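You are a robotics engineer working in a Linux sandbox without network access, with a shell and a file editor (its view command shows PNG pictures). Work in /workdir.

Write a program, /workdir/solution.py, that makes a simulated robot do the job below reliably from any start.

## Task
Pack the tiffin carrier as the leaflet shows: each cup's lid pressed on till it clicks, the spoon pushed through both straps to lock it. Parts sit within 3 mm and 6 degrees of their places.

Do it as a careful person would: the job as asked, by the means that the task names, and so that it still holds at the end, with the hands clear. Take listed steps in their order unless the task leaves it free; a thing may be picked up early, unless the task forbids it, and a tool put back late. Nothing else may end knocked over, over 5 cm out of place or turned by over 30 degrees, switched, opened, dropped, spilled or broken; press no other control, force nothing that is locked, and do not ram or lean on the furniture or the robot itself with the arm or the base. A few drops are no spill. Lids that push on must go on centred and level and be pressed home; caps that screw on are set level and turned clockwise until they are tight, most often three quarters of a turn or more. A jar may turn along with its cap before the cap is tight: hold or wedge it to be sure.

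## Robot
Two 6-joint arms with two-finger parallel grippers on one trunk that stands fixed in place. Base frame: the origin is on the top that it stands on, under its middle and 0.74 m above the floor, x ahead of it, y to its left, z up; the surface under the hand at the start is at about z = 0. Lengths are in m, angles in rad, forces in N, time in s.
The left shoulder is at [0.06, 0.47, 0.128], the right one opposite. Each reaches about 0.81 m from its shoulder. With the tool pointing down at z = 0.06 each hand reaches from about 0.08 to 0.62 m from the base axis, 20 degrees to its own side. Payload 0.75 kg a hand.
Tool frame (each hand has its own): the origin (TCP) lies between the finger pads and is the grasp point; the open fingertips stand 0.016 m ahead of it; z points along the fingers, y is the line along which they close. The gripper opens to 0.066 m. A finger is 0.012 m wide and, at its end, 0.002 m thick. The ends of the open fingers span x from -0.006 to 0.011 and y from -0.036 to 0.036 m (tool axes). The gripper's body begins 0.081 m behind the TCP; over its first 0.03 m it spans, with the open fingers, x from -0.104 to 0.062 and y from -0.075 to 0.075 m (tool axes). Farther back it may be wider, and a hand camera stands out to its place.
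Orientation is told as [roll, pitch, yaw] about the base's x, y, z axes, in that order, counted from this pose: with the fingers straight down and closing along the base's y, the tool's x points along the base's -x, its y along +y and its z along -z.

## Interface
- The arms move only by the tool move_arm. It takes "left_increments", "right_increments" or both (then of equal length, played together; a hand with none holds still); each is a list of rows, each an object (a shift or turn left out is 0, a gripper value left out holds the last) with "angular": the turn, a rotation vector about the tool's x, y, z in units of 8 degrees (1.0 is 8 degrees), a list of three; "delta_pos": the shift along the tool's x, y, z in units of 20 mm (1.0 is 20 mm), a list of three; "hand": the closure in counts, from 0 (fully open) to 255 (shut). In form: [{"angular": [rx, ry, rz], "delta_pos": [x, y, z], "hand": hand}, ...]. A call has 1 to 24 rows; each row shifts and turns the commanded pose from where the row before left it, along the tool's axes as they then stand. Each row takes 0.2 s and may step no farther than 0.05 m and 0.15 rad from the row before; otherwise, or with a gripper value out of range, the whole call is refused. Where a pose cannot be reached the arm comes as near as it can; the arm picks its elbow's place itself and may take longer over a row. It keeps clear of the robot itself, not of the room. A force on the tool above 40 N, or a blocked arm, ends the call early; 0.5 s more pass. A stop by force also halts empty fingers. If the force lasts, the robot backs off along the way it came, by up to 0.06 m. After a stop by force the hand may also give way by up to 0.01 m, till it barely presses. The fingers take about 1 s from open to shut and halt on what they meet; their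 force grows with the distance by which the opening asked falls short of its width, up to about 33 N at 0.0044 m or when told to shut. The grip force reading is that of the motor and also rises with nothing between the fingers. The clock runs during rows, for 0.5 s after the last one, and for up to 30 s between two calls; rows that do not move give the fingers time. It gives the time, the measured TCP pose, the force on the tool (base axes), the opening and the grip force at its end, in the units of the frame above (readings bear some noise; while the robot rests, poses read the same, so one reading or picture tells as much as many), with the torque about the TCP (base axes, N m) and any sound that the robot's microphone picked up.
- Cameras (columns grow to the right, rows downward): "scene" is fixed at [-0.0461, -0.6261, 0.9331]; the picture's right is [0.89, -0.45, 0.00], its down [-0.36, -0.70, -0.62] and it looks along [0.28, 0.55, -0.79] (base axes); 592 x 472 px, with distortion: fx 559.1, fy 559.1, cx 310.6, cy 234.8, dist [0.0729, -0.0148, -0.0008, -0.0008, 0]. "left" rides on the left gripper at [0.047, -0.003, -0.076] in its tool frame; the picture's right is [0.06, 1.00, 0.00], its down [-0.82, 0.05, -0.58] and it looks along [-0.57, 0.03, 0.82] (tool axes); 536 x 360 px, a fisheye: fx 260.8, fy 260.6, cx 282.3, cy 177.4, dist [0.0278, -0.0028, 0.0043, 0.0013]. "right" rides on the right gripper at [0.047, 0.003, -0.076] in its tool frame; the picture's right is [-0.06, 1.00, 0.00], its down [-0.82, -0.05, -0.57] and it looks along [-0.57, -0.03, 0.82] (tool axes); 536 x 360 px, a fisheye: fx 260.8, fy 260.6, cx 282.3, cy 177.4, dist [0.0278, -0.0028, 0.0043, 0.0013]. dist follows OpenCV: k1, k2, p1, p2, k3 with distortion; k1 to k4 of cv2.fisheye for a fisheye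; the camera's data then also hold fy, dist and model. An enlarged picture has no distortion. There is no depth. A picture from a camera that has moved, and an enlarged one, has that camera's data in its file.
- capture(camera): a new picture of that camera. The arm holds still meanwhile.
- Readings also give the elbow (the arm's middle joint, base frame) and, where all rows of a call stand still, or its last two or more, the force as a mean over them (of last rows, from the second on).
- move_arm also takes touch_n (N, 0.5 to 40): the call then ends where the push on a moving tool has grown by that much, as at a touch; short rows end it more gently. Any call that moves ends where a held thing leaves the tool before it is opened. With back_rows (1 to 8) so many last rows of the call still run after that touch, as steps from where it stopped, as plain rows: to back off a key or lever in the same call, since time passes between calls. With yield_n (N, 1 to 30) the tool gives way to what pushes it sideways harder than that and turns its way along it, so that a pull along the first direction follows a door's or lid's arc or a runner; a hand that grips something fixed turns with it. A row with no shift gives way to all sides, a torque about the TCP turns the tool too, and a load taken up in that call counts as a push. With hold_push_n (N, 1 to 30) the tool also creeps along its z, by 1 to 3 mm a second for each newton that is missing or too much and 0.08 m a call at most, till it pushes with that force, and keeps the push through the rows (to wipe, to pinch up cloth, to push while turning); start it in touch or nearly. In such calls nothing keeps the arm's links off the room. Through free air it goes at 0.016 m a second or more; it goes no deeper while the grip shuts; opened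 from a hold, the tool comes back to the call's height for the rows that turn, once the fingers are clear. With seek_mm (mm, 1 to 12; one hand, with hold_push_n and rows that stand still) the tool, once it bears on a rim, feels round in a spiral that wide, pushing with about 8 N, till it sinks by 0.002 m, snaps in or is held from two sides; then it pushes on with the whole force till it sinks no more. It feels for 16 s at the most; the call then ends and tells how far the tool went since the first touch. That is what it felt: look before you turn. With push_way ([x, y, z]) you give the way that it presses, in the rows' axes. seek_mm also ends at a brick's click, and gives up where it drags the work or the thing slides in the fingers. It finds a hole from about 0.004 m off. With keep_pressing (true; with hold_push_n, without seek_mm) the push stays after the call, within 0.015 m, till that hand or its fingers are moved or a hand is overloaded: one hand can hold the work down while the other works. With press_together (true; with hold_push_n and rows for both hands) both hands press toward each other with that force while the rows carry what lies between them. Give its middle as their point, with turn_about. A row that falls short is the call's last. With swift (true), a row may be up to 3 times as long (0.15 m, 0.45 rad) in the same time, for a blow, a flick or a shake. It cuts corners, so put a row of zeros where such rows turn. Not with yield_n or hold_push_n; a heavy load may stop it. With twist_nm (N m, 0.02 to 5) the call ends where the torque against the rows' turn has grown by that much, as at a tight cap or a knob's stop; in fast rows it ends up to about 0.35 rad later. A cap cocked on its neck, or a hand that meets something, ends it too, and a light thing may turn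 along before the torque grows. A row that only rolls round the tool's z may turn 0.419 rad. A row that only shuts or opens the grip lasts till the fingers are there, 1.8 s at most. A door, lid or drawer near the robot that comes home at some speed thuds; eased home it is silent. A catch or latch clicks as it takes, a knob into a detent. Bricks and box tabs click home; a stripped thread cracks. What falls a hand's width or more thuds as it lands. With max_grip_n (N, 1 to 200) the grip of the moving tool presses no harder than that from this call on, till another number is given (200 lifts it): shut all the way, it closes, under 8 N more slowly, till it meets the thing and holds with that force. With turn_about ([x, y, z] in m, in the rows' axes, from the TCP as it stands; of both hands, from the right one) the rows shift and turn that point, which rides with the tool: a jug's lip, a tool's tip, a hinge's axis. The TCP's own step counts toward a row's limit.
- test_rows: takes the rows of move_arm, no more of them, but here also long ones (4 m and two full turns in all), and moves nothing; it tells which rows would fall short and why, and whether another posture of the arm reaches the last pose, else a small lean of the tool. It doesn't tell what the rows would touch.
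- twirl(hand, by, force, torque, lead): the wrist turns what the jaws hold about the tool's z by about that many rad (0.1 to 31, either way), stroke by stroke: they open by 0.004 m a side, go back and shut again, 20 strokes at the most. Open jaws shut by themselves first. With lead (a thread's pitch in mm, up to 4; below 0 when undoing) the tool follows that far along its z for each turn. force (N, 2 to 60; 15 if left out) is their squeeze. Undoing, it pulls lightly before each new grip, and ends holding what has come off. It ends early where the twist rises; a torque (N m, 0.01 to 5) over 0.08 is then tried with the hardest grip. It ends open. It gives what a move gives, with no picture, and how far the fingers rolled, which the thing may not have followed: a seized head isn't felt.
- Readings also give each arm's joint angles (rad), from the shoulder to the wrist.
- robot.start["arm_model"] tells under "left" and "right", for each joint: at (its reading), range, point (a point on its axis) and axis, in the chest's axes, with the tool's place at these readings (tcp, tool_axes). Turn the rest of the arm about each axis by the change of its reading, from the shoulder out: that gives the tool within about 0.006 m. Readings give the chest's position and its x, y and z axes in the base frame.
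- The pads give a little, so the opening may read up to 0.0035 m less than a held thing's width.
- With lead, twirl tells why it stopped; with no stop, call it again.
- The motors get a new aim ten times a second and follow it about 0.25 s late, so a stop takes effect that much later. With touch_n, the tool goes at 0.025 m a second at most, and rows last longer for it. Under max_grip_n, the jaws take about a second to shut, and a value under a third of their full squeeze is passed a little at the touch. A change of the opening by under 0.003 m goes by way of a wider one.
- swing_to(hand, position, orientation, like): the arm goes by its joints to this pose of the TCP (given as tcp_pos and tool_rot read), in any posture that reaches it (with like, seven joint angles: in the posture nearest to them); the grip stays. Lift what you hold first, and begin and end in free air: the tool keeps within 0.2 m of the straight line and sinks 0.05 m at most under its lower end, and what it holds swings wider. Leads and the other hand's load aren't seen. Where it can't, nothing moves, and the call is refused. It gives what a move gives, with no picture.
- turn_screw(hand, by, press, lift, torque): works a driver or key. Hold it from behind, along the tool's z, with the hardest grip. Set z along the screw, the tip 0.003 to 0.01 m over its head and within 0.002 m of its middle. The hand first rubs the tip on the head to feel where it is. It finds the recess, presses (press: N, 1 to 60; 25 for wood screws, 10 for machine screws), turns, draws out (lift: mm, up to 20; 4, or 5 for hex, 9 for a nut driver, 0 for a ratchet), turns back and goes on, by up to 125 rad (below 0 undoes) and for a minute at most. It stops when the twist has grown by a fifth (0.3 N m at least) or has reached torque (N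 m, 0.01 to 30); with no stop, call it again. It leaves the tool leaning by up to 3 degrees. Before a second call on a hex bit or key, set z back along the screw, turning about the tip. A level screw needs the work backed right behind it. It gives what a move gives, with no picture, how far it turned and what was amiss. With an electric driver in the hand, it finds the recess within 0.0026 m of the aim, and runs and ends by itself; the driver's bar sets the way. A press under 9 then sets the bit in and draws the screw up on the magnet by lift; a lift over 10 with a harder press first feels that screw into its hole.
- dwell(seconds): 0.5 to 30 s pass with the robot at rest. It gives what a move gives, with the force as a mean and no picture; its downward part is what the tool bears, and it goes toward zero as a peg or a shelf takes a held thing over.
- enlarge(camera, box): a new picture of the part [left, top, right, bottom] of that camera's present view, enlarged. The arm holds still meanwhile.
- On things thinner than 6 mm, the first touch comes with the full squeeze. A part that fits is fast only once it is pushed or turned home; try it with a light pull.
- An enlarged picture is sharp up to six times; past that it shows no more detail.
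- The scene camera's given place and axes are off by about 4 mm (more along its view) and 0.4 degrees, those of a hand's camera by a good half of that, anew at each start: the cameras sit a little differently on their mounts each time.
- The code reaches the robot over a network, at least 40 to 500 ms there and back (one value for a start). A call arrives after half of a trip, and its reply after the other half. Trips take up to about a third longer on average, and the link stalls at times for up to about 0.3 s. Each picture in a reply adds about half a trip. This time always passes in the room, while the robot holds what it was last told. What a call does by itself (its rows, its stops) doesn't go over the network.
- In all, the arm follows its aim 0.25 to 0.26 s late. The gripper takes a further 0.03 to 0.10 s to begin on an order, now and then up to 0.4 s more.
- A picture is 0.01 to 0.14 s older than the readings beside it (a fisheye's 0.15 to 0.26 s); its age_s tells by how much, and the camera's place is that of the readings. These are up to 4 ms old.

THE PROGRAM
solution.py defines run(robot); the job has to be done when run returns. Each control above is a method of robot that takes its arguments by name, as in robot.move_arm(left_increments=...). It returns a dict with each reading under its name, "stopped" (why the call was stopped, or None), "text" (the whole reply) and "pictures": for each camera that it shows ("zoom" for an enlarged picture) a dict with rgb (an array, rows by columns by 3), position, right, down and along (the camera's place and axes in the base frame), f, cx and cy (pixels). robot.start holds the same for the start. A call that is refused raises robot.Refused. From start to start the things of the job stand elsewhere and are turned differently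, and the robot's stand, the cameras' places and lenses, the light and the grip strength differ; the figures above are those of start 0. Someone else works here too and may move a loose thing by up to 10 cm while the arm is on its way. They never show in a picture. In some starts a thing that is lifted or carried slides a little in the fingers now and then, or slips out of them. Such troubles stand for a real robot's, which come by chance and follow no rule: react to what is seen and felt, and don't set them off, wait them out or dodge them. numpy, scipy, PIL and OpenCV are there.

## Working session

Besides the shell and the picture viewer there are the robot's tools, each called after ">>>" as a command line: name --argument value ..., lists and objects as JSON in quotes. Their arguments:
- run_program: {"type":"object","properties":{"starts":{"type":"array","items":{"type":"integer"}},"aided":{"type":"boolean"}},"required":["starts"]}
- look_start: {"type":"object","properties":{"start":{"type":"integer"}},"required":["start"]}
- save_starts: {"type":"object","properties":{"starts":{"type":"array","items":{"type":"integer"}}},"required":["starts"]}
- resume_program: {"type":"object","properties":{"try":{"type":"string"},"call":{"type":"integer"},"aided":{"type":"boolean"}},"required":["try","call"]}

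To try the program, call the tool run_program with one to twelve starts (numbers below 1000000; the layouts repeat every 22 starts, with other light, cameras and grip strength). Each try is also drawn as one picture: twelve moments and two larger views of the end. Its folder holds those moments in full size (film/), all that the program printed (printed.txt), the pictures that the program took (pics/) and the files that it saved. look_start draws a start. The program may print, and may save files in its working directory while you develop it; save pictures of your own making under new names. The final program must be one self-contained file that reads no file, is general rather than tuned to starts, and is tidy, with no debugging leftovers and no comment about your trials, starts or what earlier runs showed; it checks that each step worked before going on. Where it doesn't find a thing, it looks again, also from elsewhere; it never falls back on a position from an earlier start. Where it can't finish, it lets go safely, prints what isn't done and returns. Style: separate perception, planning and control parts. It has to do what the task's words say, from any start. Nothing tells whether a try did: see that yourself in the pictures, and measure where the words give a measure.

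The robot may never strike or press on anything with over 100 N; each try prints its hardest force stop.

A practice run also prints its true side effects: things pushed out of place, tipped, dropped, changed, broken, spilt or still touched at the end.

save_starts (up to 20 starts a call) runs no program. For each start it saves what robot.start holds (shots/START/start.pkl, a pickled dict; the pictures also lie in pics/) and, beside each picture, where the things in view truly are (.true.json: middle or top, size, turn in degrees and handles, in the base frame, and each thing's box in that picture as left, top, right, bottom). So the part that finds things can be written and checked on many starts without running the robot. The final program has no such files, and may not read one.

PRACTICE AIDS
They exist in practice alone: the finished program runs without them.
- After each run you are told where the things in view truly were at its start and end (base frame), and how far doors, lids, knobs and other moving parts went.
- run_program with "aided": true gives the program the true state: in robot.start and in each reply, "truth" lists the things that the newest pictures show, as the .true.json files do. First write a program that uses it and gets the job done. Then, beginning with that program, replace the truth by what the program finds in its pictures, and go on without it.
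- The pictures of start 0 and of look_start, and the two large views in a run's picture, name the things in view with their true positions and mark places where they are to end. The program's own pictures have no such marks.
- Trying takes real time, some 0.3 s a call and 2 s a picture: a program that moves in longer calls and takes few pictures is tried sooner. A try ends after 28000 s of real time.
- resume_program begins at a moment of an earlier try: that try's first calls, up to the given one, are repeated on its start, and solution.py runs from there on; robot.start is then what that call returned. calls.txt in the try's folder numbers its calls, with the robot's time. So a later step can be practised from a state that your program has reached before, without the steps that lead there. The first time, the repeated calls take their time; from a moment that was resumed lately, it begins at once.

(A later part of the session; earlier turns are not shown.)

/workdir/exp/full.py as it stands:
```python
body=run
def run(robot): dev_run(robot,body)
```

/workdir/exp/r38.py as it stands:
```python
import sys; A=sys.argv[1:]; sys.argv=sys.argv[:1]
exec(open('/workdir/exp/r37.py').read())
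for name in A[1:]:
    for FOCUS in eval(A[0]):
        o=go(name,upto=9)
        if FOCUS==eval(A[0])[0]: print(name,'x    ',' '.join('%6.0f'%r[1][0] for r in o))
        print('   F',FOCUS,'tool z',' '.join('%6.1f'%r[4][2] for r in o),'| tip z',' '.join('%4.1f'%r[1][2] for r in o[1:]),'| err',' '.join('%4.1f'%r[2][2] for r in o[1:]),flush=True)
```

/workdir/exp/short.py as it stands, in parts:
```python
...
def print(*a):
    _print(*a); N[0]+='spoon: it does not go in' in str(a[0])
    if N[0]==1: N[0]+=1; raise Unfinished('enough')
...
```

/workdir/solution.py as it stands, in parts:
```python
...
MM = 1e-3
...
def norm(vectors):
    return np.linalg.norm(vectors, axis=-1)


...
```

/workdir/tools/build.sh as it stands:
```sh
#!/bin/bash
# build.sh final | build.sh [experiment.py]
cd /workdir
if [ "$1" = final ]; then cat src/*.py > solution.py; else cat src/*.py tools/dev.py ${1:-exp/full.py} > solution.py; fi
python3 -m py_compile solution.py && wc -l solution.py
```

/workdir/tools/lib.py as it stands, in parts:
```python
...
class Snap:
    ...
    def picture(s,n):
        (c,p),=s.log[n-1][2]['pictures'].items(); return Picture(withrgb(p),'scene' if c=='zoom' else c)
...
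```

```bash
cd /workdir; export OMP_NUM_THREADS=1 OPENBLAS_NUM_THREADS=1; cat /tmp/o3; ls /tmp/sp_035*; for n in 035_start188 035_start190 035_start193 035_start194 035_start196; do [ -f /tmp/sp_$n.pkl ] && (timeout 500 python3 exp/r38.py "(1,10)" $n > /tmp/o_$n 2>&1 &) ; done; sleep 75; cat /tmp/o_035*; sed -n 1,152p src/00_head.py
```

```text
035_start188 814
035_start190 877
035_start193 1111
empty tier: its lugs are elsewhere than they seemed
lid: it is not where it was
empty tier: its lugs are elsewhere than they seemed
035_start194 1052
lid: it is not where it was
035_start196 886
/tmp/sp_035_start188.pkl
/tmp/sp_035_start190.pkl
/tmp/sp_035_start193.pkl
/tmp/sp_035_start194.pkl
/tmp/sp_035_start196.pkl
035_start188 x        183    162    152    135     90     44     29     20      7
   F 1 tool z   11.1   11.6   12.2   11.7   11.4   10.9   10.7    8.9    8.2 | tip z  0.4 -1.0  0.6  1.2  0.3  0.6  1.2  1.0 | err  1.4  0.6  1.4  1.0  0.8  1.1  0.6  1.0
   F 10 tool z   11.1   11.6   11.5   10.9   10.9   10.8   10.4    8.9    8.0 | tip z  0.4 -0.3  1.3  1.6  0.4  0.8  1.1  1.1 | err  1.1  0.4  1.3  0.9  0.6  0.9  0.3  0.8
035_start190 x        187    185    164    153    135     90     44     30     21
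   F 1 tool z   11.4   11.6   11.8   12.6   11.9   11.8   11.2   10.0    9.9 | tip z -1.3  0.9  1.1  2.1 -0.1  0.5  1.2  1.6 | err  1.5  1.8  2.1  1.0  1.5  0.5  0.4  0.8
   F 10 tool z   11.2   11.3   11.7   12.6   11.7   10.8   11.0   10.0   10.1 | tip z -1.0  0.6  0.5  1.9  0.7  0.4  0.4  1.0 | err  1.6  1.4  1.6  0.7  1.6  0.3 -0.1  0.5
035_start193 x        184    186    164    152    135     90     45     31     20
   F 1 tool z   11.9   11.8   12.2   12.4   11.8   11.4   10.0    8.9    8.8 | tip z  1.1 -0.3  0.9 -0.4  0.7  0.7  1.3  1.0 | err  0.4  0.1  0.7  0.6  1.2  0.7  1.2  0.3
   F 10 tool z   11.8   11.9   12.2   12.6   12.3   11.2   10.2    9.0    8.4 | tip z  1.1 -0.3  0.7 -0.8  1.0  0.7  1.1  1.3 | err  0.4  0.1  0.6  0.5  0.8  0.4  0.9  0.2
035_start194 x        186    186    164    154    136     91     46     32     21
   F 1 tool z   59.7   59.7   59.8   59.8   58.9   58.1   57.5   57.2   57.1 | tip z -0.9 -0.3  0.2  0.3  0.8  0.1  0.5  0.5 | err  1.0  0.4  1.0  0.4  0.5  0.6  0.8  0.8
   F 10 tool z   59.7   59.7   59.8   59.6   59.0   58.5   57.5   57.0   57.2 | tip z -1.0 -0.4  0.3  0.1  0.4  0.1  0.7  0.4 | err  0.9  0.1  0.8  0.2  0.2  0.4  0.7  0.6
035_start196 x        184    185    162    153    135     90     46     31     21
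   F 1 tool z   10.4   10.6   10.5   10.6    9.7    9.1    8.2    7.8    6.5 | tip z -0.6 -0.2 -0.0 -0.2  0.5  1.4  1.1  1.3 | err  1.4  0.4  0.6  0.8  1.2  0.5  1.3  1.2
   F 10 tool z   10.4   10.7   10.6   10.9    9.3    8.2    7.9    8.0    6.4 | tip z -0.7 -0.3 -0.3  0.2  1.4  1.8  0.9  1.4 | err  1.3  0.2  0.4  0.9  1.5  0.6  1.1  1.1
"""Packs a tiffin carrier: three tiers, six lidded cups, the cover and the locking spoon.

Models      shapes of the parts and of the robot, and the arms' kinematics
Perception  fits those shapes to the edges in pictures; one Kalman filter holds the
            poses of the parts and the calibration errors of the arms and cameras
Planning    grasps, set-down spots and collision-free paths
Control     follows joint paths while making up for the joints' friction
Job         the leaflet's steps, each of them checked before the next
"""
import itertools
from collections import namedtuple
from contextlib import suppress
from functools import lru_cache

import cv2
import numpy as np
from scipy.linalg import block_diag
from scipy.spatial import ConvexHull, cKDTree
from scipy.spatial.transform import Rotation

MM = 1e-3
DEG = np.pi / 180
AHEAD, _, UP = np.eye(3)
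HANDS = ("left", "right")


class Setback(Exception):
    """A step did not work out this time."""


class Blocked(Setback):
    """An arm has met something."""


class Unfinished(Exception):
    """The job cannot go on."""


# ======================================================================================
# Models: poses
# ======================================================================================

def rot_x(angle):
    c, s = np.cos(angle), np.sin(angle)
    return np.array([[1, 0, 0], [0, c, -s], [0, s, c]])


def rot_y(angle):
    c, s = np.cos(angle), np.sin(angle)
    return np.array([[c, 0, s], [0, 1, 0], [-s, 0, c]])


def rot_z(angle):
    c, s = np.cos(angle), np.sin(angle)
    return np.array([[c, -s, 0], [s, c, 0], [0, 0, 1]])


def rot_of(vector):
    return cv2.Rodrigues(np.asarray(vector, float))[0]


def vector_of(rot):
    sine = np.array([rot[2, 1] - rot[1, 2], rot[0, 2] - rot[2, 0], rot[1, 0] - rot[0, 1]]) / 2
    return sine if np.trace(rot) > 2.99999 else cv2.Rodrigues(rot)[0].ravel()


def pose(position=(0, 0, 0), rot=None):
    result = np.eye(4)
    result[:3, 3] = position
    if rot is not None:
        result[:3, :3] = rot
    return result


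def inverse(t):
    return pose(-t[:3, 3] @ t[:3, :3], t[:3, :3].T)


def carry(t, points):
    return np.asarray(points) @ t[:3, :3].T + t[:3, 3]


def nudged(t, delta):
    """The pose shifted by delta[:3] and turned about its own origin by delta[3:]."""
    return pose(t[:3, 3] + delta[:3], rot_of(delta[3:]) @ t[:3, :3])


def difference(t, reference):
    """The delta that nudges the reference onto t."""
    return np.r_[t[:3, 3] - reference[:3, 3], vector_of(t[:3, :3] @ reference[:3, :3].T)]


def raised(t, height):
    return pose(UP * height) @ t


def yaw_of(t):
    return np.arctan2(t[1, 0], t[0, 0])


def tilt_of(t):
    return np.arccos(np.clip(t[2, 2], -1, 1))


def levelled(t, height=None):
    """The pose turned upright by the shortest way, at the given height if there is one."""
    axis = np.cross(t[:3, 2], UP)
    rot = rot_of(axis / (norm(axis) + 1e-12) * tilt_of(t)) @ t[:3, :3]
    return pose([t[0, 3], t[1, 3], t[2, 3] if height is None else height], rot)


def lever(offset):
    """Maps a delta about one origin to the same motion about an origin at this offset."""
    result = np.eye(6)
    x, y, z = offset
    result[:3, 3:] = [[0, z, -y], [-z, 0, x], [y, -x, 0]]
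    return result


def norm(vectors):
    return np.linalg.norm(vectors, axis=-1)


def unit(vectors):
    return vectors / (norm(vectors)[..., None] + 1e-12)


def wrapped(angle):
    return (angle + np.pi) % (2 * np.pi) - np.pi


def askew(place):
    return DEG < tilt_of(place) < 60 * DEG


def toppled(place):
    return tilt_of(place) > 60 * DEG


def deviation(place, goal, points, direction=UP):
    """How far these points are from where the goal would have them: across a direction and along it."""
    shifts = carry(place, points) - carry(goal, points)
    along = shifts @ direction
    return np.array([norm(shifts - np.outer(along, direction)).max(), abs(along).max()])


def spread(across, height, tilt, turn):
    """Covariance of a delta from its standard deviations in mm and degrees."""
    return np.diag(np.square([across * MM, across * MM, height * MM,
                              tilt * DEG, tilt * DEG, turn * DEG]))
```

```bash
cd /workdir; sed -n 1,175p src/60_planning.py; sed -n 1,75p src/80_job.py
```

```text
# ======================================================================================
# Planning: grasps and seats
# ======================================================================================

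FRAME_FLOOR, TIER_PITCH, TIER_FLOOR, LID_SEAT, STRAP_TOP, CUP_RADIUS = 5, 56, 6, 27, 203.3, 32.9
CUP_BEARINGS = 90 * DEG, 210 * DEG, 330 * DEG
HOVER = 70 * MM
FINE, FAIR = (1.2, 2.5), (2.2, 4)


class Grasp:
    """The tool's pose in a part's axes, and the openings that hold it (at the least), take it and let it go."""

    def __init__(self, tool, least, width, opening, release, cost=0, force=FULL_SQUEEZE):
        self.tool, self.least, self.width, self.opening, self.release = tool, least, width, opening, release
        self.cost, self.force = cost, force


def lookout(thing, tool):
    """From where the hand looks at a thing before it takes it there; a tier's lugs have to show."""
    return pose(HOVER * np.r_[-tool[:2, 2], 1]) @ tool @ pose([50 * MM * (thing.kind in TIERS), 0, 0])


def pinch(point, bearing, lean, roll):
    """The tool pose that closes along the bearing, its pads reaching down to the point."""
    rot = rot_z((bearing - 90) * DEG) @ rot_x(roll * DEG) @ rot_y(lean * DEG) @ TOOL_DOWN
    pad = np.multiply(point, MM) + UP * PAD_RADIUS * (abs(rot[2, 0]) + abs(rot[2, 2]))
    return pose(pad - rot @ PAD, rot)


def both_ways(*angles):
    return [0] + [side * angle for angle in angles for side in (-1, 1)]


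def grasps_for(thing):
    """Leaning and rolling cost something, and so does a poor view of the part from the hand's camera.

    Fingers that lean far would slide off the spoon's tapered neck, so they take its bowl.
    If they close at a slant, they squeeze gently lest it turns on edge. At the steepest slant
    it does so anyway; it can then be carried to the table, where it falls back upright.
    """
    def family(point, bearings, leans, sizes, cost=0, roll=0, force=FULL_SQUEEZE):
        return [Grasp(pinch(point, bearing, lean, roll), *np.multiply(sizes, MM),
                      cost + abs(lean) / 15 * (1 + cost * bool(roll)), force)
                for bearing in bearings for lean in leans]

    steep = np.array(both_ways(15, 28, 38, 45, 50, 54))
    back, forth = steep[steep <= 0], steep[steep > 0]
    if thing.kind == "lid":
        options = family((0, 0, 9.8), [0], steep, (7.4, 12.4, 30, 20))
    elif thing.kind in ROUND:
        options = (family((26, 0, 23.5), [0, 180], [0, -12, -24], (1.3, 2.8, 16, 8))
                   + family((26, 0, 23.5), [0, 180], [12, 24], (1.3, 2.8, 16, 8), 1)
                   + family((0, 0, 17), [0], back, (48.5, 53.5, 66, 66), 0.3)
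                   + family((0, 0, 17), [0], forth, (48.5, 53.5, 66, 66), 2))
    elif thing.kind == "cover":
        options = [grasp for roll in both_ways(14)
                   for grasp in family((0, 0, 37.5), [0], steep[:9], (3.6, 8.1, 30, 24), abs(roll) / 5, roll)]
    elif thing.kind == "spoon":
        options = []
        for roll in both_ways(7, 12, 15, 17, 18.5, 20, 28):
            slant, force = min(19, (roll / 5) ** 2), 10 if 0 < abs(roll) <= 20 else FULL_SQUEEZE
            neck, bowl = (0.8, 0.8) if abs(roll) >= 15 else (8, 26.5)
            for bearing, leans, cost in (-90, back, slant), (-90, forth, slant + 8), (90, steep, slant + 8):
                slight = leans[abs(leans) < 20]
                options += family((62, 0, -8), [bearing], slight, (neck, 13, 32, 28), cost, roll, force)
                if abs(roll) <= 20:
                    options += family((96, 0, -9.5), [bearing], leans, (bowl, 31.5, 48, 44), cost + 2, roll, force)
    else:
        floor = 46 if thing.kind == "rice tier" else 39
        options = [grasp for angle in both_ways(15, 30) for grasp in
                   family(rot_z(angle * DEG) @ [0, 62.7, floor], [90 + angle, angle - 90],
                          both_ways(12, 24), (1.5, 3.3, 18, 10), abs(angle) / 15)]
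    return sorted(options, key=lambda grasp: grasp.cost)


def symmetries(thing):
    count = 24 if thing.kind in ROUND else 1 if thing.kind == "spoon" else 2
    return [pose(rot=rot_z(2 * np.pi * k / count)) for k in range(count)]


class Seat:
    """Where a part goes, on a base or on the table (None).

    Its way holds the part's poses from its place back to free air; the robot looks at each
    of these stations, and has an aim for how near it comes (mm, across and along the way).
    If it snags, it feels for the opening along the tight direction. The part is pressed on
    with the forces in turn and has to end within the play. A part that clicks onto its base
    then goes on to another seat, and takes the base along.
    """

    LEEWAY = 4.5 * MM

    def __init__(self, base, place, stations, axis=UP, forces=(2,), play=(4, 4), tight=0 * UP, then=None):
        self.base, self.forces, self.play, self.then = base, forces, np.multiply(play, MM), then
        self.way = [place @ pose(np.multiply(offset, MM if np.ndim(offset) else axis * MM)) for offset in stations]
        self.aims, self.tight = list(stations.values()), tight

    def pose(self, station=0):
        return base_of(self.base) @ self.way[station]

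    def poses(self):
        return [self.pose(station) for station in range(len(self.way))]

    def direction(self):
        return unit(self.pose(1)[:3, 3] - self.pose()[:3, 3])

    def nearest_turn(self, thing):
        """The turn that leaves the thing looking the same and best lines its axes up with the seat."""
        angle = yaw_of(inverse(thing.pose()) @ self.pose())
        step = 2 * np.pi / len(symmetries(thing))
        return pose(rot=rot_z(angle if thing.kind in ROUND else step * round(angle / step)))

    def miss(self, thing, station=0):
        return deviation(thing.pose() @ self.nearest_turn(thing), self.pose(station), thing.shape.skin,
                         self.direction())

    def station_of(self, thing):
        """The station at which the thing is, or None if it is off the way."""
        misses = np.array([self.miss(thing, station) for station in range(len(self.way))])
        station = int(norm(misses).argmin())
        return station if (misses[station] < [8 * MM, 35 * MM]).all() else None

    def snags(self, tool, goal, points):
        """Whether these points of the tool are beside the goal or lag behind it; being ahead does no harm."""
        lag = (carry(tool, points) - carry(goal, points)) @ self.direction()
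        return max(deviation(tool, goal, points, self.direction())[0], lag.max()) > self.LEEWAY

    def slant(self, thing):
        """How far the thing leans in the tight direction, as it does where its other side is caught."""
        return (inverse(self.pose()) @ thing.pose())[:2, 2] @ self.tight[:2]

    def holds(self, thing):
        centred = deviation(thing.pose(), self.pose(), [0 * UP], self.direction())[0] < 2.2 * MM
        return thing.bearer is self.base and not self.then and centred and (self.miss(thing) < self.play).all()


class Stroke(Seat):
    """The way on which the spoon's tail comes down beside a thing and sweeps it along an arc."""

    LEEWAY = 10 * MM

    def __init__(self, thing, yaw, length, radius):
        def swept(share):
            return pivot @ pose(rot=rot_z(-share * length / radius)) @ pose(-AHEAD * radius * MM)

        pivot = pose(levelled(thing.pose(), 0)[:3, 3], rot_z(yaw)) @ pose(AHEAD * radius * MM)
        offsets = [(0, -behind * np.sign(length), up)
                   for behind, up in ((20, 0), (28, 0), (30, 0), (42, 0), (42, 55))]
        super().__init__(None, pose(UP * 14 * MM, rot_y(-8 * DEG)) @ pose(AHEAD * 80 * MM),
                         dict.fromkeys(offsets, (3, 5)), forces=())
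        self.way = [swept(share) @ place for share, place in zip((1, 2 / 3, 1 / 3, 0, 0), self.way)]
        self.track = [swept(share) for share in np.linspace(0, 1, 8)]


def tier_seat(frame, level):
    """A tier slips in between the straps from the side; then its lugs go down over their tips."""
    height = FRAME_FLOOR + level * TIER_PITCH
    top = STRAP_TOP - height
    between = [top - depth for depth in (125, 67, 48, 35) if top - depth > 14]
    stations = {0: FINE, **dict.fromkeys([7, *between, top - 24, (0, 28, top - 20), (0, 28, top + 10)], FAIR)}
    return Seat(frame, pose(UP * height * MM), stations, forces=(3,), tight=AHEAD)


def cover_seat(frame):
    stations = {0: FAIR, 7: FAIR, 16: FAIR, 27: FINE, 40: FAIR}
    return Seat(frame, pose(UP * (FRAME_FLOOR + 3 * TIER_PITCH) * MM), stations, forces=(3,), tight=AHEAD)


def cup_place(bearing):
    return pose(rot_z(bearing) @ [CUP_RADIUS, 0, TIER_FLOOR] * MM)


def cup_seat(dish, bearing):
    return Seat(dish, cup_place(bearing), {0: FINE, 6: FINE, 20: FAIR, 37: FAIR, 68: FAIR})
# ======================================================================================
# The job: handling one thing
# ======================================================================================

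FINGERTIPS = np.array([PAD + [0, 0.01, 0], PAD - [0, 0.01, 0]])


def view(x, y, yaw, lean=0):
    return pose([x, y, SAFE_HEIGHT], rot_z(yaw * DEG) @ rot_y(lean * DEG) @ TOOL_DOWN)


RESTS = {"left": view(0.30, 0.47, 35), "right": view(0.06, -0.88, -90)}
VIEWS = [("left", RESTS["left"]), ("right", view(0.36, -0.33, 35, 10)), ("right", view(0.28, -0.42, 0, 15)),
         ("left", view(0.24, 0.27, -105, 10)), ("left", view(0.36, 0.25, -20)), ("left", view(0.25, 0.45, 115, 10))]


class Handler:
    """Takes things and puts them down, looking before and after each step."""

    def __init__(self, robot):
        self.world = World(robot.start)
        self.eyes, self.planner = Eyes(robot, self.world), Planner(self.world)
        self.tracker = Tracker(self.eyes)
        self.arms = {limb: Arm(robot, self.world, limb) for limb in self.world.limbs.values()}
        self.limb, self.grasp = self.world.limbs["left"], None

    @property
    def arm(self):
        return self.arms[self.limb]

    def lift(self, limb):
        path = self.planner.rise(limb)
        if path:
            self.arms[limb].follow([path], STEADY)

    def approach(self, limb, goal, lowest=0):
        """Takes the tool through free air to where a straight way leads on to the goal."""
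        self.lift(limb)
        self.arms[limb].regain_aim()
        self.arms[limb].follow(self.planner.route(limb, goal, lowest), FAST)

    def park(self, *limbs):
        for limb in limbs:
            if deviation(limb.pose(), RESTS[limb.name], PALM.skin).max() > 0.04:
                self.approach(limb, RESTS[limb.name], SAFE_HEIGHT)

    def look_from(self, limb, goal, opening=FULL_OPENING):
        self.approach(limb, goal, SAFE_HEIGHT)
        if not self.world.held_by(limb) and abs(limb.opening - opening) > 3 * MM:
            self.arms[limb].grip(opening)
        return self.eyes.calibrate(limb)

    def survey(self, wanted, least=0):
        """Looks over the table from ever more places, until the wanted things are found."""
        world = self.world
        self.park(self.limb, *self.arms)
        self.tracker.take_stock(self.eyes.overview())
        for count, (opening, (name, goal)) in enumerate(itertools.product((FULL_OPENING, 5 * MM), VIEWS)):
            if count >= least and not set(wanted) & set(world.missing):
                break
            with suppress(Setback):
                self.tracker.take_stock(self.look_from(world.limbs[name], goal, opening))
            if name == "left" and goal is not RESTS[name] and set(wanted) & set(world.missing):
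                self.tracker.take_stock(self.eyes.overview())

    def search_carrier(self, floor):
        """Looks for what is missing on a floor in the carrier, from above and from the side."""
        limb, frame = self.world.limbs["left"], self.tracker.frame
        outward = unit((frame.pose() - limb.shoulder)[:2, 3])
        above = view(*(frame.pose()[:2, 3] - 0.04 * outward), np.arctan2(*outward[::-1]) / DEG)
        self.park(self.world.limbs["right"])
        for picture in self.look_from(limb, above), self.eyes.scene_picture(frame, margin=0.05):
            self.tracker.check_frame(picture)
            Search(self.eyes, picture).run(floor)
```

```bash
cd /workdir; sed -n 175,200p src/60_planning.py; cat exp/short.py; cat exp/r24.py
```

```text
    return Seat(dish, cup_place(bearing), {0: FINE, 6: FINE, 20: FAIR, 37: FAIR, 68: FAIR})


def lid_seat(cup, dish, bearing):
    """A lid keeps off the dish's rim on its way down. Once it is on, the cup is set right by it."""
    closed = Seat(dish, raised(cup_place(bearing), LID_SEAT * MM), {0: FINE, 5: FINE, 37: FAIR, 68: FAIR})
    inward = {tuple(rot_z(bearing) @ offset): FAIR for offset in ((-4, 0, 17), (-5, 0, 40))}
    return Seat(cup, pose(UP * LID_SEAT * MM), {0: (2.2, 4.5), 8: FINE, **inward}, forces=(4, 7, 11, 15),
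                then=closed)


def spoon_seat(frame, side):
    """The blade passes the middle of the first slot and dips a little toward the cover."""
    line = pose(rot=rot_z(side)) @ pose([67.5 * MM, 0, 185 * MM], rot_y(-0.6 * DEG))
    guided = 3, 4
    stations = {0: (3.5, 0.9), 8: guided, 20: guided, 30: FAIR, 45: FAIR, 90: guided, 135: guided, 153: guided,
                163: FINE, 185: FAIR}
    return Seat(frame, line @ pose([-39.8 * MM, 0, 0]), stations, axis=AHEAD, forces=(), play=(7, 2.2),
                tight=-1.8 * UP)


def table_seat(thing, x, y, yaw):
    lying = raised(SPOON_ON_TABLE, MM) if thing.kind == "spoon" else pose()
    return Seat(None, pose([x, y, 0], rot_z(yaw)) @ lying, {0: (4, 4), 8: (4, 4), 45: (4, 4)})


def body(robot):
    h=Handler(robot); p=Packer(h); p.to_do=["rice tier","empty tier","empty tier","cover","spoon"]
    try:
        h.survey(list(p.world.missing),least=2); h.pick("frame"); p.put_next(tier_seat(p.frame,0)); side=p.lock_side()
        for l in 1,2: p.put_next(tier_seat(p.frame,l))
        p.put_next(cover_seat(p.frame)); p.put_next(spoon_seat(p.frame,side))
    except (Setback,Unfinished) as e: print('NOT',e)
_print=print; N=[0]
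def print(*a):
    _print(*a); N[0]+='spoon: it does not go in' in str(a[0])
    if N[0]==1: N[0]+=1; raise Unfinished('enough')
def run(robot): dev_run(robot,body)
import re,glob,sys,numpy as np
for f in sorted(glob.glob('runs/0%s_*/dev.txt'%sys.argv[1])):
    seq=[];err=''
    for l in open(f):
        m=re.search(r'AT spoon (\w+) \[(.*?)\] \[(.*?)\]  tip \[(.*?)\]',l)
        if m:
            d=np.array(m[2].split(),float); t=np.array(m[4].split(),float)
            if t[2]>170 and t[2]<200 and abs(t[1])<10 and d[0]<175: seq.append((d[0],t[1],t[2],m[1]))
    if seq:
        ins=[s for s in seq if 80<s[0]<156]
        print(f[5:-8],len(seq),'in z',' '.join('%.1f'%(s[2]-185) for s in ins[:3]),'|',' '.join('%.0f%s'%(s[0],'' if s[3]=='True' else '!') for s in seq)[:150])
```

```bash
cd /workdir; export OMP_NUM_THREADS=1 OPENBLAS_NUM_THREADS=1; python3 - <<'E'
import sys; sys.path.insert(0,'tools'); from sub import sub
sub('30','''    counts = 1 if picture.focus is None else np.where(norm(shown[:, 0] - picture.focus) < 10 * MM, FOCUS, 1)
    return np.repeat(shown, counts, axis=0), len(shown) / max(1, len(samples))''','''    return picture.weighted(shown), len(shown) / max(1, len(samples))''')
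sub('30','''        self.tree = cKDTree(self.spots)
''','''        self.tree = cKDTree(self.spots)

    def weighted(self, samples):
        """These edge samples, with those near the focus counted tenfold."""
        if self.focus is None:
            return samples
        return np.repeat(samples, np.where(norm(samples[:, 0] - self.focus) < 10 * MM, 10, 1), axis=0)
''')
E
bash tools/build.sh; timeout 200 python3 exp/r38.py "(10,)" 038_start226; bash tools/build.sh final; python3 -m pyflakes solution.py 2>&1 | head; awk 'length>116' solution.py | wc -l; grep -n "open(\|pickle\|truth\|DEV\|imwrite\|FOCUS" solution.py; diff solution.py /tmp/sol_037.py
```

```text
2480 solution.py
038_start226 x        185    185    163    186    162    154    136     91     46
   F 10 tool z   58.6   58.7   59.0   59.1   59.3   59.4   59.5   57.9   48.9 | tip z -0.9 -1.7  1.0 -1.6  0.1  0.4  0.4  5.7 | err  1.0  0.9  1.0  0.6  0.3  0.6  0.7  0.9
2393 solution.py
python3.13: No module named pyflakes
0
342:    "pickle cup": CUP,
352:ROUND = ("pickle cup", "chutney cup", "lid")
353:KIT = {"frame": 1, "rice tier": 1, "empty tier": 2, "pickle cup": 3, "chutney cup": 3, "lid": 6,
355:WEIGHTS = {"rice tier": 2.0, "empty tier": 1.0, "pickle cup": 0.3, "chutney cup": 0.3, "lid": 0.1,
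1112:RIMS = {"frame": [9.3, 5.2], "rice tier": [62], "empty tier": [62], "pickle cup": [32],
1116:IN_GLARE = {"rice tier": "empty tier", "pickle cup": "lid", "chutney cup": "lid"}
1119:FACES = {"rice tier": (45, 55), "empty tier": (45, 55), "pickle cup": (25, 24), "chutney cup": (25, 24),
1213:        if kind == "pickle cup":
2357:        self.to_do = ["rice tier", "empty tier", *["pickle cup"] * 3, *["lid"] * 3,
577c577
<     """A picture from the named camera, with its edge points, their normals and weights.
---
>     """A picture from the named camera, with its edge points, their normals and weights."""
579,583c579,580
<     A close-up has a focus: the point around which an outline counts most.
<     """
< 
<     def __init__(self, data, camera, focus=None):
<         self.camera, self.rgb, self.focus = camera, data["rgb"], focus
---
>     def __init__(self, data, camera):
>         self.camera, self.rgb = camera, data["rgb"]
602,607d598
<     def weighted(self, samples):
<         """These edge samples, with those near the focus counted tenfold."""
<         if self.focus is None:
<             return samples
<         return np.repeat(samples, np.where(norm(samples[:, 0] - self.focus) < 10 * MM, 10, 1), axis=0)
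< 
692c683
<     return picture.weighted(shown), len(shown) / max(1, len(samples))
---
>     return shown, len(shown) / max(1, len(samples))
984c975
<         return [Picture(self.tile(name, spot, 0), name, point) for name, spot in spots.items()
---
>         return [Picture(self.tile(name, spot, 0), name) for name, spot in spots.items()
```

```bash
cd /workdir; python3 -c "
import numpy as np
s=np.zeros((0,4,3)); print(np.repeat(s,np.where(np.linalg.norm(s[:,0]-np.zeros(3),axis=-1)<0.01,10,1),axis=0).shape)"; cp solution.py /tmp/sol_039.py
```

```text
(0, 4, 3)
```

>>> run_program --starts '[245,248,256,261,252,254,255,257,258,259,260,240]'

```text
start 245: the program ran to its end; ended at 1044 s after 862 calls; force stops 0; side effects: none; picture: runs/039_start245/film.png
truly, at the start (base frame, m): tiffin frame middle [0.346, 0.289, 0.102], turned 69.0 degrees; rice tier middle [0.268, 0.53, 0.031], turned -72.0 degrees; empty tier middle [0.465, 0.478, 0.031], turned 8.0 degrees; pickle cup middle [0.178, 0.176, 0.016], turned 20.0 degrees; pickle cup middle [0.268, 0.15, 0.016], turned -91.0 degrees; pickle cup middle [0.491, 0.307, 0.016], turned -55.0 degrees; empty tier middle [0.549, 0.724, 0.031], turned 51.0 degrees; chutney cup middle [0.173, 0.274, 0.016], turned -29.0 degrees; chutney cup middle [0.294, 0.035, 0.016], turned 75.0 degrees; chutney cup middle [0.417, 0.134, 0.016], turned 115.0 degrees; tiffin cover middle [0.28, 0.727, 0.025], turned -156.0 degrees; locking spoon middle [0.541, 0.074, 0.013], turned -95.0 degrees; cup lid middle [0.243, -0.079, 0.01], turned 1.0 degrees; cup lid middle [0.447, 0.044, 0.01], turned 69.0 degrees; cup lid middle [0.465, -0.074, 0.01], turned -99.0 degrees; cup lid middle [0.07, 0.11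, 0.01], turned -105.0 degrees
truly, at the end (base frame, m): tiffin frame middle [0.346, 0.289, 0.102], turned 69.0 degrees; rice tier middle [0.347, 0.29, 0.036], turned 70.0 degrees; empty tier middle [0.346, 0.289, 0.092], turned -111.0 degrees; empty tier middle [0.346, 0.288, 0.148], turned -110.0 degrees; tiffin cover middle [0.346, 0.29, 0.198], turned -111.0 degrees; locking spoon middle [0.357, 0.318, 0.182], turned 69.0 degrees; parts board middle [0.33, -0.875, 0.008], turned -90.0 degrees; outer burner cap middle [0.367, -0.875, 0.023], turned -90.0 degrees

start 248: the program ran to its end; ended at 1336 s after 972 calls; force stops 0; side effects: none; picture: runs/039_start248/film.png
truly, at the start (base frame, m): tiffin frame middle [0.186, 0.154, 0.102], turned 79.0 degrees; rice tier middle [0.187, 0.343, 0.031], turned 1.0 degrees; empty tier middle [0.369, 0.312, 0.031], turned 79.0 degrees; pickle cup middle [0.25, 0.02, 0.016], turned -88.0 degrees; pickle cup middle [0.437, 0.167, 0.016], turned 75.0 degrees; pickle cup middle [0.309, -0.143, 0.016], turned -69.0 degrees; empty tier middle [0.471, 0.537, 0.031], turned 171.0 degrees; chutney cup middle [0.221, -0.113, 0.016], turned 54.0 degrees; chutney cup middle [0.5, 0.063, 0.016], turned -49.0 degrees; chutney cup middle [0.454, -0.034, 0.016], turned 91.0 degrees; tiffin cover middle [0.253, 0.604, 0.025], turned 162.0 degrees; locking spoon middle [0.517, -0.154, 0.013], turned -92.0 degrees; cup lid middle [0.091, -0.138, 0.01], turned 76.0 degrees; cup lid middle [0.717, -0.162, 0.01], turned -72.0 degrees; cup lid middle [0.369, 0.069, 0.01], turned 34.0 degrees; cup lid middle [0.175, -0.213, 0.01], turned -67.0 degrees
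truly, at the end (base frame, m): tiffin frame middle [0.186, 0.153, 0.102], turned 79.0 degrees; rice tier middle [0.186, 0.153, 0.036], turned -102.0 degrees; empty tier middle [0.186, 0.154, 0.092], turned 79.0 degrees; empty tier middle [0.185, 0.153, 0.148], turned 79.0 degrees; tiffin cover middle [0.186, 0.152, 0.198], turned -101.0 degrees; locking spoon middle [0.191, 0.181, 0.182], turned 79.0 degrees; priming dish middle [0.367, -0.937, 0.015], turned -90.0 degrees; parts board middle [0.33, -1.025, 0.008], turned -90.0 degrees; cooker tank middle [0.37, -0.74, 0.057], turned -90.0 degrees; cooker leg middle [0.22, -0.526, 0.106], turned -101.0 degrees; outer burner cap middle [0.367, -1.025, 0.023], turned -90.0 degrees
empty tier: it is not where it was

start 256: the program ran to its end; ended at 1346 s after 998 calls; force stops 0; side effects: none; picture: runs/039_start256/film.png
truly, at the start (base frame, m): tiffin frame middle [0.374, 0.233, 0.102], turned -93.0 degrees; rice tier middle [0.177, 0.313, 0.031], turned 172.0 degrees; empty tier middle [0.412, 0.424, 0.031], turned -87.0 degrees; pickle cup middle [0.153, -0.002, 0.016], turned -128.0 degrees; pickle cup middle [0.41, 0.108, 0.016], turned -163.0 degrees; pickle cup middle [0.09, 0.151, 0.016], turned 51.0 degrees; empty tier middle [0.491, 0.688, 0.031], turned 29.0 degrees; chutney cup middle [0.239, 0.201, 0.016], turned 127.0 degrees; chutney cup middle [0.317, -0.003, 0.016], turned -91.0 degrees; chutney cup middle [0.278, 0.102, 0.016], turned 136.0 degrees; tiffin cover middle [0.204, 0.638, 0.025], turned 102.0 degrees; locking spoon middle [0.572, -0.052, 0.013], turned -57.0 degrees; cup lid middle [0.245, -0.084, 0.01], turned -90.0 degrees; cup lid middle [0.053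, -0.09, 0.01], turned 15.0 degrees; cup lid middle [0.435, -0.024, 0.01], turned -26.0 degrees; cup lid middle [0.149, -0.154, 0.01], turned -60.0 degrees
truly, at the end (base frame, m): tiffin frame middle [0.374, 0.232, 0.102], turned -93.0 degrees; rice tier middle [0.375, 0.232, 0.036], turned 87.0 degrees; empty tier middle [0.374, 0.232, 0.092], turned -93.0 degrees; empty tier middle [0.375, 0.231, 0.148], turned -93.0 degrees; tiffin cover middle [0.374, 0.231, 0.198], turned 87.0 degrees; locking spoon middle [0.375, 0.261, 0.186], turned 87.0 degrees; parts board middle [0.33, -0.925, 0.008], turned -90.0 degrees; outer burner cap middle [0.367, -0.925, 0.023], turned -90.0 degrees; priming dish middle [0.367, -0.837, 0.015], turned -90.0 degrees; tiffin leaflet middle [0.673, 0.349, 0.133], turned -92.0 degrees
spoon: the arm stopped in row 19 (right hand): the held thing left the tool; the commanded pose is now the measured one
spoon: it has slipped out of the fingers

start 261: the program ran to its end; ended at 1441 s after 1028 calls; force stops 0; side effects: none; picture: runs/039_start261/film.png
truly, at the start (base frame, m): tiffin frame middle [0.368, 0.138, 0.102], turned 63.0 degrees; rice tier middle [0.171, 0.267, 0.031], turned 5.0 degrees; empty tier middle [0.39, 0.397, 0.031], turned -5.0 degrees; pickle cup middle [0.186, 0.037, 0.016], turned 167.0 degrees; pickle cup middle [0.521, 0.062, 0.016], turned -160.0 degrees; pickle cup middle [0.175, 0.129, 0.016], turned 45.0 degrees; empty tier middle [0.514, 0.605, 0.031], turned -57.0 degrees; chutney cup middle [0.249, -0.096, 0.016], turned -90.0 degrees; chutney cup middle [0.145, -0.072, 0.016], turned -11.0 degrees; chutney cup middle [0.442, -0.031, 0.016], turned 141.0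 degrees; tiffin cover middle [0.283, 0.572, 0.025], turned -18.0 degrees; locking spoon middle [0.613, -0.112, 0.013], turned -62.0 degrees; cup lid middle [0.348, -0.11, 0.01], turned 64.0 degrees; cup lid middle [0.431, -0.132, 0.01], turned 87.0 degrees; cup lid middle [0.199, -0.191, 0.01], turned 143.0 degrees; cup lid middle [0.08, -0.205, 0.01], turned -90.0 degrees
truly, at the end (base frame, m): tiffin frame middle [0.368, 0.138, 0.102], turned 63.0 degrees; rice tier middle [0.368, 0.137, 0.036], turned -117.0 degrees; empty tier middle [0.369, 0.138, 0.092], turned -117.0 degrees; empty tier middle [0.368, 0.138, 0.148], turned -117.0 degrees; tiffin cover middle [0.368, 0.139, 0.198], turned 63.0 degrees; locking spoon middle [0.381, 0.163, 0.182], turned 63.0 degrees; priming dish middle [0.367, -0.937, 0.015], turned -90.0 degrees; cooker tank middle [0.37, -0.74, 0.057], turned -90.0 degrees; parts board middle [0.33, -1.025, 0.008], turned -90.0 degrees; cooker leg middle [0.22, -0.527, 0.106], turned -99.0 degrees; outer burner cap middle [0.367, -1.025, 0.023], turned -90.0 degrees

start 252: the program ran to its end; ended at 1805 s after 1052 calls; force stops 0; side effects: none; picture: runs/039_start252/film.png
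truly, at the start (base frame, m): tiffin frame middle [0.376, 0.136, 0.102], turned -83.0 degrees; rice tier middle [0.208, 0.318, 0.031], turned -100.0 degrees; empty tier middle [0.428, 0.31, 0.031], turned -84.0 degrees; pickle cup middle [0.249, -0.004, 0.016], turned -2.0 degrees; pickle cup middle [0.144, 0.166, 0.016], turned 75.0 degrees; pickle cup middle [0.4, -0.064, 0.016], turned -131.0 degrees; empty tier middle [0.512, 0.508, 0.031], turned -111.0 degrees; chutney cup middle [0.511, 0.039, 0.016], turned 42.0 degrees; chutney cup middle [0.395, -0.156, 0.016], turned -129.0 degrees; chutney cup middle [0.382, -0.252, 0.016], turned -169.0 degrees; tiffin cover middle [0.281, 0.528, 0.025], turned -52.0 degrees; locking spoon middle [0.514, -0.167, 0.013], turned -92.0 degrees; cup lid middle [0.29, -0.183, 0.01], turned 117.0 degrees; cup lid middle [0.296, -0.272, 0.01], turned 179.0 degrees; cup lid middle [0.637, -0.127, 0.01], turned 47.0 degrees; cup lid middle [0.057, -0.164, 0.01], turned -177.0 degrees
truly, at the end (base frame, m): tiffin frame middle [0.374, 0.135, 0.102], turned -84.0 degrees; rice tier middle [0.374, 0.135, 0.036], turned 96.0 degrees; empty tier middle [0.375, 0.136, 0.092], turned 96.0 degrees; empty tier middle [0.375, 0.136, 0.148], turned -84.0 degrees; tiffin cover middle [0.374, 0.135, 0.198], turned 96.0 degrees; locking spoon middle [0.372, 0.164, 0.182], turned 96.0 degrees; priming dish middle [0.367, -0.937, 0.015], turned -90.0 degrees; parts board middle [0.33, -1.025, 0.008], turned -90.0 degrees; cooker tank middle [0.37, -0.74, 0.057], turned -90.0 degrees; pump plunger middle [0.215, -0.574, 0.046], turned -90.0 degrees; cooker leg middle [0.214, -0.521, 0.106], turned -102.0 degrees; outer burner cap middle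 [0.367, -1.025, 0.023], turned -90.0 degrees
empty tier: its lugs are elsewhere than they seemed
empty tier: its lugs are elsewhere than they seemed

start 254: the program ran to its end; ended at 1082 s after 829 calls; force stops 0; side effects: none; picture: runs/039_start254/film.png
truly, at the start (base frame, m): tiffin frame middle [0.197, 0.304, 0.102], turned 10.0 degrees; rice tier middle [0.252, 0.537, 0.031], turned -86.0 degrees; empty tier middle [0.446, 0.546, 0.031], turned -88.0 degrees; pickle cup middle [0.24, 0.118, 0.016], turned -32.0 degrees; pickle cup middle [0.285, 0.014, 0.016], turned 52.0 degrees; pickle cup middle [0.502, 0.351, 0.016], turned 90.0 degrees; empty tier middle [0.544, 0.723, 0.031], turned 8.0 degrees; chutney cup middle [0.395, -0.002, 0.016], turned -98.0 degrees; chutney cup middle [0.417, 0.151, 0.016], turned 5.0 degrees; chutney cup middle [0.367, 0.386, 0.016], turned -91.0 degrees; tiffin cover middle [0.316, 0.795, 0.025], turned -111.0 degrees; locking spoon middle [0.513, 0.021, 0.013], turned -88.0 degrees; cup lid middle [0.088, 0.086, 0.01], turned -55.0 degrees; cup lid middle [0.464, 0.235, 0.01], turned 132.0 degrees; cup lid middle [0.337, 0.116, 0.01], turned 66.0 degrees; cup lid middle [0.194, 0.011, 0.01], turned -115.0 degrees
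truly, at the end (base frame, m): tiffin frame middle [0.197, 0.304, 0.102], turned 10.0 degrees; rice tier middle [0.198, 0.304, 0.036], turned -169.0 degrees; empty tier middle [0.198, 0.304, 0.092], turned -169.0 degrees; empty tier middle [0.197, 0.304, 0.148], turned 10.0 degrees; tiffin cover middle [0.197, 0.305, 0.198], turned -170.0 degrees; locking spoon middle [0.169, 0.299, 0.182], turned -170.0 degrees; parts board middle [0.33, -0.825, 0.008], turned -90.0 degrees; outer burner cap middle [0.367, -0.825, 0.023], turned -90.0 degrees; priming dish middle [0.367, -0.737, 0.015], turned -90.0 degrees
pickle cup: it has slipped out of the fingers
pickle cup: the arm stopped in row 1 (left hand): the held thing left the tool; the commanded pose is now the measured one

start 255: the program ran to its end; ended at 1733 s after 1041 calls; force stops 0; side effects: none; picture: runs/039_start255/film.png
truly, at the start (base frame, m): tiffin frame middle [0.358, 0.153, 0.102], turned -99.0 degrees; rice tier middle [0.235, 0.341, 0.031], turned 158.0 degrees; empty tier middle [0.16, 0.142, 0.031], turned 74.0 degrees; pickle cup middle [0.282, -0.005, 0.016], turned -79.0 degrees; pickle cup middle [0.129, -0.021, 0.016], turned 164.0 degrees; pickle cup middle [0.533, 0.04, 0.016], turned -122.0 degrees; empty tier middle [0.464, 0.356, 0.031], turned -18.0 degrees; chutney cup middle [0.225, -0.282, 0.016], turned -154.0 degrees; chutney cup middle [0.352, -0.099, 0.016], turned 80.0 degrees; chutney cup middle [0.422, 0.009, 0.016], turned 103.0 degrees; tiffin cover middle [0.284, 0.539, 0.025], turned 15.0 degrees; locking spoon middle [0.508, -0.156, 0.013], turned -88.0 degrees; cup lid middle [0.407, -0.298, 0.01], turned -103.0 degrees; cup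 lid middle [0.251, -0.086, 0.01], turned 73.0 degrees; cup lid middle [0.399, -0.193, 0.01], turned -104.0 degrees; cup lid middle [0.125, -0.224, 0.01], turned 37.0 degrees
truly, at the end (base frame, m): tiffin frame middle [0.358, 0.153, 0.102], turned -100.0 degrees; rice tier middle [0.357, 0.153, 0.036], turned 80.0 degrees; empty tier middle [0.358, 0.153, 0.092], turned 80.0 degrees; empty tier middle [0.358, 0.152, 0.148], turned -100.0 degrees; tiffin cover middle [0.357, 0.153, 0.198], turned 80.0 degrees; locking spoon middle [0.363, 0.181, 0.182], turned 80.0 degrees; parts board middle [0.33, -1.025, 0.008], turned -90.0 degrees; priming dish middle [0.367, -0.937, 0.015], turned -90.0 degrees; cooker tank middle [0.37, -0.74, 0.057], turned -90.0 degrees; outer burner cap middle [0.367, -1.025, 0.023], turned -90.0 degrees

start 257: the program ran to its end; ended at 1120 s after 944 calls; force stops 0; side effects: none; picture: runs/039_start257/film.png
truly, at the start (base frame, m): tiffin frame middle [0.36, 0.237, 0.102], turned -81.0 degrees; rice tier middle [0.246, 0.468, 0.031], turned -19.0 degrees; empty tier middle [0.455, 0.462, 0.031], turned -89.0 degrees; pickle cup middle [0.259, -0.072, 0.016], turned 106.0 degrees; pickle cup middle [0.502, 0.248, 0.016], turned -128.0 degrees; pickle cup middle [0.195, 0.153, 0.016], turned 55.0 degrees; empty tier middle [0.482, 0.656, 0.031], turned 175.0 degrees; chutney cup middle [0.149, 0.246, 0.016], turned 130.0 degrees; chutney cup middle [0.163, -0.027, 0.016], turned 8.0 degrees; chutney cup middle [0.143, 0.061, 0.016], turned -177.0 degrees; tiffin cover middle [0.275, 0.662, 0.025], turned 88.0 degrees; locking spoon middle [0.513, -0.074, 0.013], turned -90.0 degrees; cup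 lid middle [0.307, 0.092, 0.01], turned -105.0 degrees; cup lid middle [0.413, -0.023, 0.01], turned 84.0 degrees; cup lid middle [0.625, -0.029, 0.01], turned -76.0 degrees; cup lid middle [0.531, 0.126, 0.01], turned 95.0 degrees
truly, at the end (base frame, m): tiffin frame middle [0.36, 0.236, 0.102], turned -81.0 degrees; rice tier middle [0.361, 0.236, 0.036], turned -81.0 degrees; empty tier middle [0.361, 0.236, 0.092], turned -81.0 degrees; empty tier middle [0.361, 0.238, 0.148], turned 100.0 degrees; tiffin cover middle [0.361, 0.238, 0.198], turned 99.0 degrees; locking spoon middle [0.357, 0.265, 0.182], turned 99.0 degrees; parts board middle [0.33, -0.925, 0.008], turned -90.0 degrees; outer burner cap middle [0.367, -0.925, 0.023], turned -90.0 degrees; priming dish middle [0.367, -0.837, 0.015], turned -90.0 degrees

start 258: the program ran to its end; ended at 1032 s after 858 calls; force stops 0; side effects: none; picture: runs/039_start258/film.png
truly, at the start (base frame, m): tiffin frame middle [0.469, 0.291, 0.102], turned 113.0 degrees; rice tier middle [0.244, 0.402, 0.031], turned 87.0 degrees; empty tier middle [0.485, 0.472, 0.031], turned -90.0 degrees; pickle cup middle [0.416, -0.081, 0.016], turned -148.0 degrees; pickle cup middle [0.187, 0.133, 0.016], turned 86.0 degrees; pickle cup middle [0.417, 0.101, 0.016], turned -89.0 degrees; empty tier middle [0.469, 0.708, 0.031], turned -84.0 degrees; chutney cup middle [0.189, 0.042, 0.016], turned -84.0 degrees; chutney cup middle [0.31, 0.029, 0.016], turned -113.0 degrees; chutney cup middle [0.205, 0.276, 0.016], turned 6.0 degrees; tiffin cover middle [0.194, 0.634, 0.025], turned 156.0 degrees; locking spoon middle [0.487, -0.013, 0.013], turned -91.0 degrees; cup lid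 middle [0.302, -0.084, 0.01], turned -4.0 degrees; cup lid middle [0.105, 0.074, 0.01], turned 110.0 degrees; cup lid middle [0.305, 0.282, 0.01], turned -28.0 degrees; cup lid middle [0.195, -0.135, 0.01], turned 68.0 degrees
truly, at the end (base frame, m): tiffin frame middle [0.469, 0.291, 0.102], turned 112.0 degrees; rice tier middle [0.47, 0.29, 0.036], turned -68.0 degrees; empty tier middle [0.47, 0.29, 0.092], turned 112.0 degrees; empty tier middle [0.469, 0.291, 0.148], turned -68.0 degrees; tiffin cover middle [0.469, 0.291, 0.198], turned 112.0 degrees; locking spoon middle [0.459, 0.318, 0.182], turned 112.0 degrees; parts board middle [0.33, -0.875, 0.008], turned -90.0 degrees; outer burner cap middle [0.367, -0.875, 0.023], turned -90.0 degrees; priming dish middle [0.367, -0.787, 0.015], turned -90.0 degrees
rice tier: its lugs are elsewhere than they seemed
chutney cup: it is not where it was

start 259: the program ran to its end; ended at 1756 s after 1196 calls; force stops 0; side effects: none; picture: runs/039_start259/film.png
truly, at the start (base frame, m): tiffin frame middle [0.389, 0.076, 0.102], turned -86.0 degrees; rice tier middle [0.161, 0.136, 0.031], turned -86.0 degrees; empty tier middle [0.44, 0.247, 0.031], turned -178.0 degrees; pickle cup middle [0.139, -0.083, 0.016], turned -164.0 degrees; pickle cup middle [0.123, -0.217, 0.016], turned -56.0 degrees; pickle cup middle [0.437, -0.061, 0.016], turned -97.0 degrees; empty tier middle [0.43, 0.453, 0.031], turned -143.0 degrees; chutney cup middle [0.201, 0.004, 0.016], turned 154.0 degrees; chutney cup middle [0.228, -0.113, 0.016], turned -130.0 degrees; chutney cup middle [0.588, -0.24, 0.016], turned 167.0 degrees; tiffin cover middle [0.148, 0.324, 0.025], turned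 2.0 degrees; locking spoon middle [0.491, -0.267, 0.013], turned -89.0 degrees; cup lid middle [0.325, -0.106, 0.01], turned -15.0 degrees; cup lid middle [0.276, -0.211, 0.01], turned -67.0 degrees; cup lid middle [0.404, -0.207, 0.01], turned 29.0 degrees; cup lid middle [0.126, -0.347, 0.01], turned 40.0 degrees
truly, at the end (base frame, m): tiffin frame middle [0.391, 0.076, 0.102], turned -86.0 degrees; rice tier middle [0.391, 0.076, 0.036], turned -85.0 degrees; empty tier middle [0.391, 0.076, 0.092], turned -86.0 degrees; empty tier middle [0.391, 0.076, 0.148], turned 95.0 degrees; tiffin cover middle [0.391, 0.076, 0.198], turned -86.0 degrees; locking spoon middle [0.389, 0.104, 0.182], turned 94.0 degrees; pump plunger middle [0.215, -0.674, 0.046], turned -90.0 degrees; cooker leg middle [0.215, -0.57, 0.106], turned -90.0 degrees; cooker tank middle [0.37, -0.84, 0.057], turned -90.0 degrees
pickle cup: it is not where it was
empty tier: its lugs are elsewhere than they seemed

start 260: the program ran to its end; ended at 1893 s after 1188 calls; force stops 0; side effects: none; picture: runs/039_start260/film.png
truly, at the start (base frame, m): tiffin frame middle [0.351, 0.134, 0.102], turned -86.0 degrees; rice tier middle [0.171, 0.251, 0.031], turned 0.0 degrees; empty tier middle [0.43, 0.321, 0.031], turned -87.0 degrees; pickle cup middle [0.298, -0.1, 0.016], turned 115.0 degrees; pickle cup middle [0.064, -0.152, 0.016], turned 68.0 degrees; pickle cup middle [0.393, 0.015, 0.016], turned -175.0 degrees; empty tier middle [0.542, 0.544, 0.031], turned -153.0 degrees; chutney cup middle [0.19, -0.22, 0.016], turned -108.0 degrees; chutney cup middle [0.201, 0.123, 0.016], turned -133.0 degrees; chutney cup middle [0.496, -0.011, 0.016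], turned 96.0 degrees; tiffin cover middle [0.224, 0.493, 0.025], turned -13.0 degrees; locking spoon middle [0.523, -0.179, 0.013], turned -89.0 degrees; cup lid middle [0.333, -0.205, 0.01], turned -99.0 degrees; cup lid middle [0.644, -0.114, 0.01], turned 137.0 degrees; cup lid middle [0.447, -0.09, 0.01], turned -91.0 degrees; cup lid middle [0.207, -0.03, 0.01], turned 62.0 degrees
truly, at the end (base frame, m): tiffin frame middle [0.353, 0.133, 0.102], turned -86.0 degrees; rice tier middle [0.352, 0.134, 0.036], turned -86.0 degrees; empty tier middle [0.353, 0.135, 0.092], turned 95.0 degrees; empty tier middle [0.353, 0.135, 0.148], turned 95.0 degrees; tiffin cover middle [0.353, 0.134, 0.198], turned 94.0 degrees; locking spoon middle [0.352, 0.163, 0.182], turned 94.0 degrees; priming dish middle [0.367, -0.937, 0.015], turned -90.0 degrees; cooker tank middle [0.37, -0.74, 0.057], turned -90.0 degrees; parts board middle [0.33, -1.025, 0.008], turned -90.0 degrees; cooker leg middle [0.211, -0.526, 0.106], turned -104.0 degrees; pump plunger middle [0.215, -0.574, 0.046], turned -90.0 degrees; outer burner cap middle [0.367, -1.025, 0.023], turned -90.0 degrees
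pickle cup: it is not where it was
cover: the arm stopped in row 22 (left hand): the held thing left the tool; the commanded pose is now the measured one
cover: it has slipped out of the fingers
spoon: the arm stopped in row 9 (left hand): the held thing left the tool; the commanded pose is now the measured one
spoon: it has slipped out of the fingers

start 240: the program ran to its end; ended at 1576 s after 952 calls; force stops 0; side effects: none; picture: runs/039_start240/film.png
truly, at the start (base frame, m): tiffin frame middle [0.28, 0.153, 0.102], turned 3.0 degrees; rice tier middle [0.094, 0.282, 0.031], turned 165.0 degrees; empty tier middle [0.472, 0.217, 0.031], turned 11.0 degrees; pickle cup middle [0.234, 0.015, 0.016], turned 13.0 degrees; pickle cup middle [0.32, -0.03, 0.016], turned -103.0 degrees; pickle cup middle [0.143, 0.068, 0.016], turned 23.0 degrees; empty tier middle [0.492, 0.488, 0.031], turned -36.0 degrees; chutney cup middle [0.425, 0.007, 0.016], turned 87.0 degrees; chutney cup middle [0.385, -0.262, 0.016], turned 4.0 degrees; chutney cup middle [0.545, 0.026, 0.016], turned 80.0 degrees; tiffin cover middle [0.287, 0.476, 0.025], turned 70.0 degrees; locking spoon middle [0.502, -0.178, 0.013], turned -85.0 degrees; cup lid middle [0.654, -0.122, 0.01], turned -165.0 degrees; cup lid middle [0.313, -0.108, 0.01], turned -90.0 degrees; cup lid middle [0.399, -0.172, 0.01], turned 63.0 degrees; cup lid middle [0.191, -0.116, 0.01], turned 56.0 degrees
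truly, at the end (base frame, m): tiffin frame middle [0.28, 0.154, 0.102], turned 3.0 degrees; rice tier middle [0.281, 0.153, 0.036], turned -177.0 degrees; empty tier middle [0.281, 0.153, 0.092], turned 3.0 degrees; empty tier middle [0.28, 0.154, 0.148], turned 3.0 degrees; tiffin cover middle [0.281, 0.154, 0.198], turned 4.0 degrees; locking spoon middle [0.252, 0.152, 0.182], turned -176.0 degrees; cooker tank middle [0.37, -0.74, 0.057], turned -90.0 degrees; priming dish middle [0.367, -0.937, 0.015], turned -90.0 degrees; parts board middle [0.33, -1.025, 0.008], turned -90.0 degrees; cooker leg middle [0.218, -0.527, 0.106], turned -102.0 degrees; outer burner cap middle [0.367, -1.025, 0.023], turned -90.0 degrees
pickle cup: it is not where it was
```

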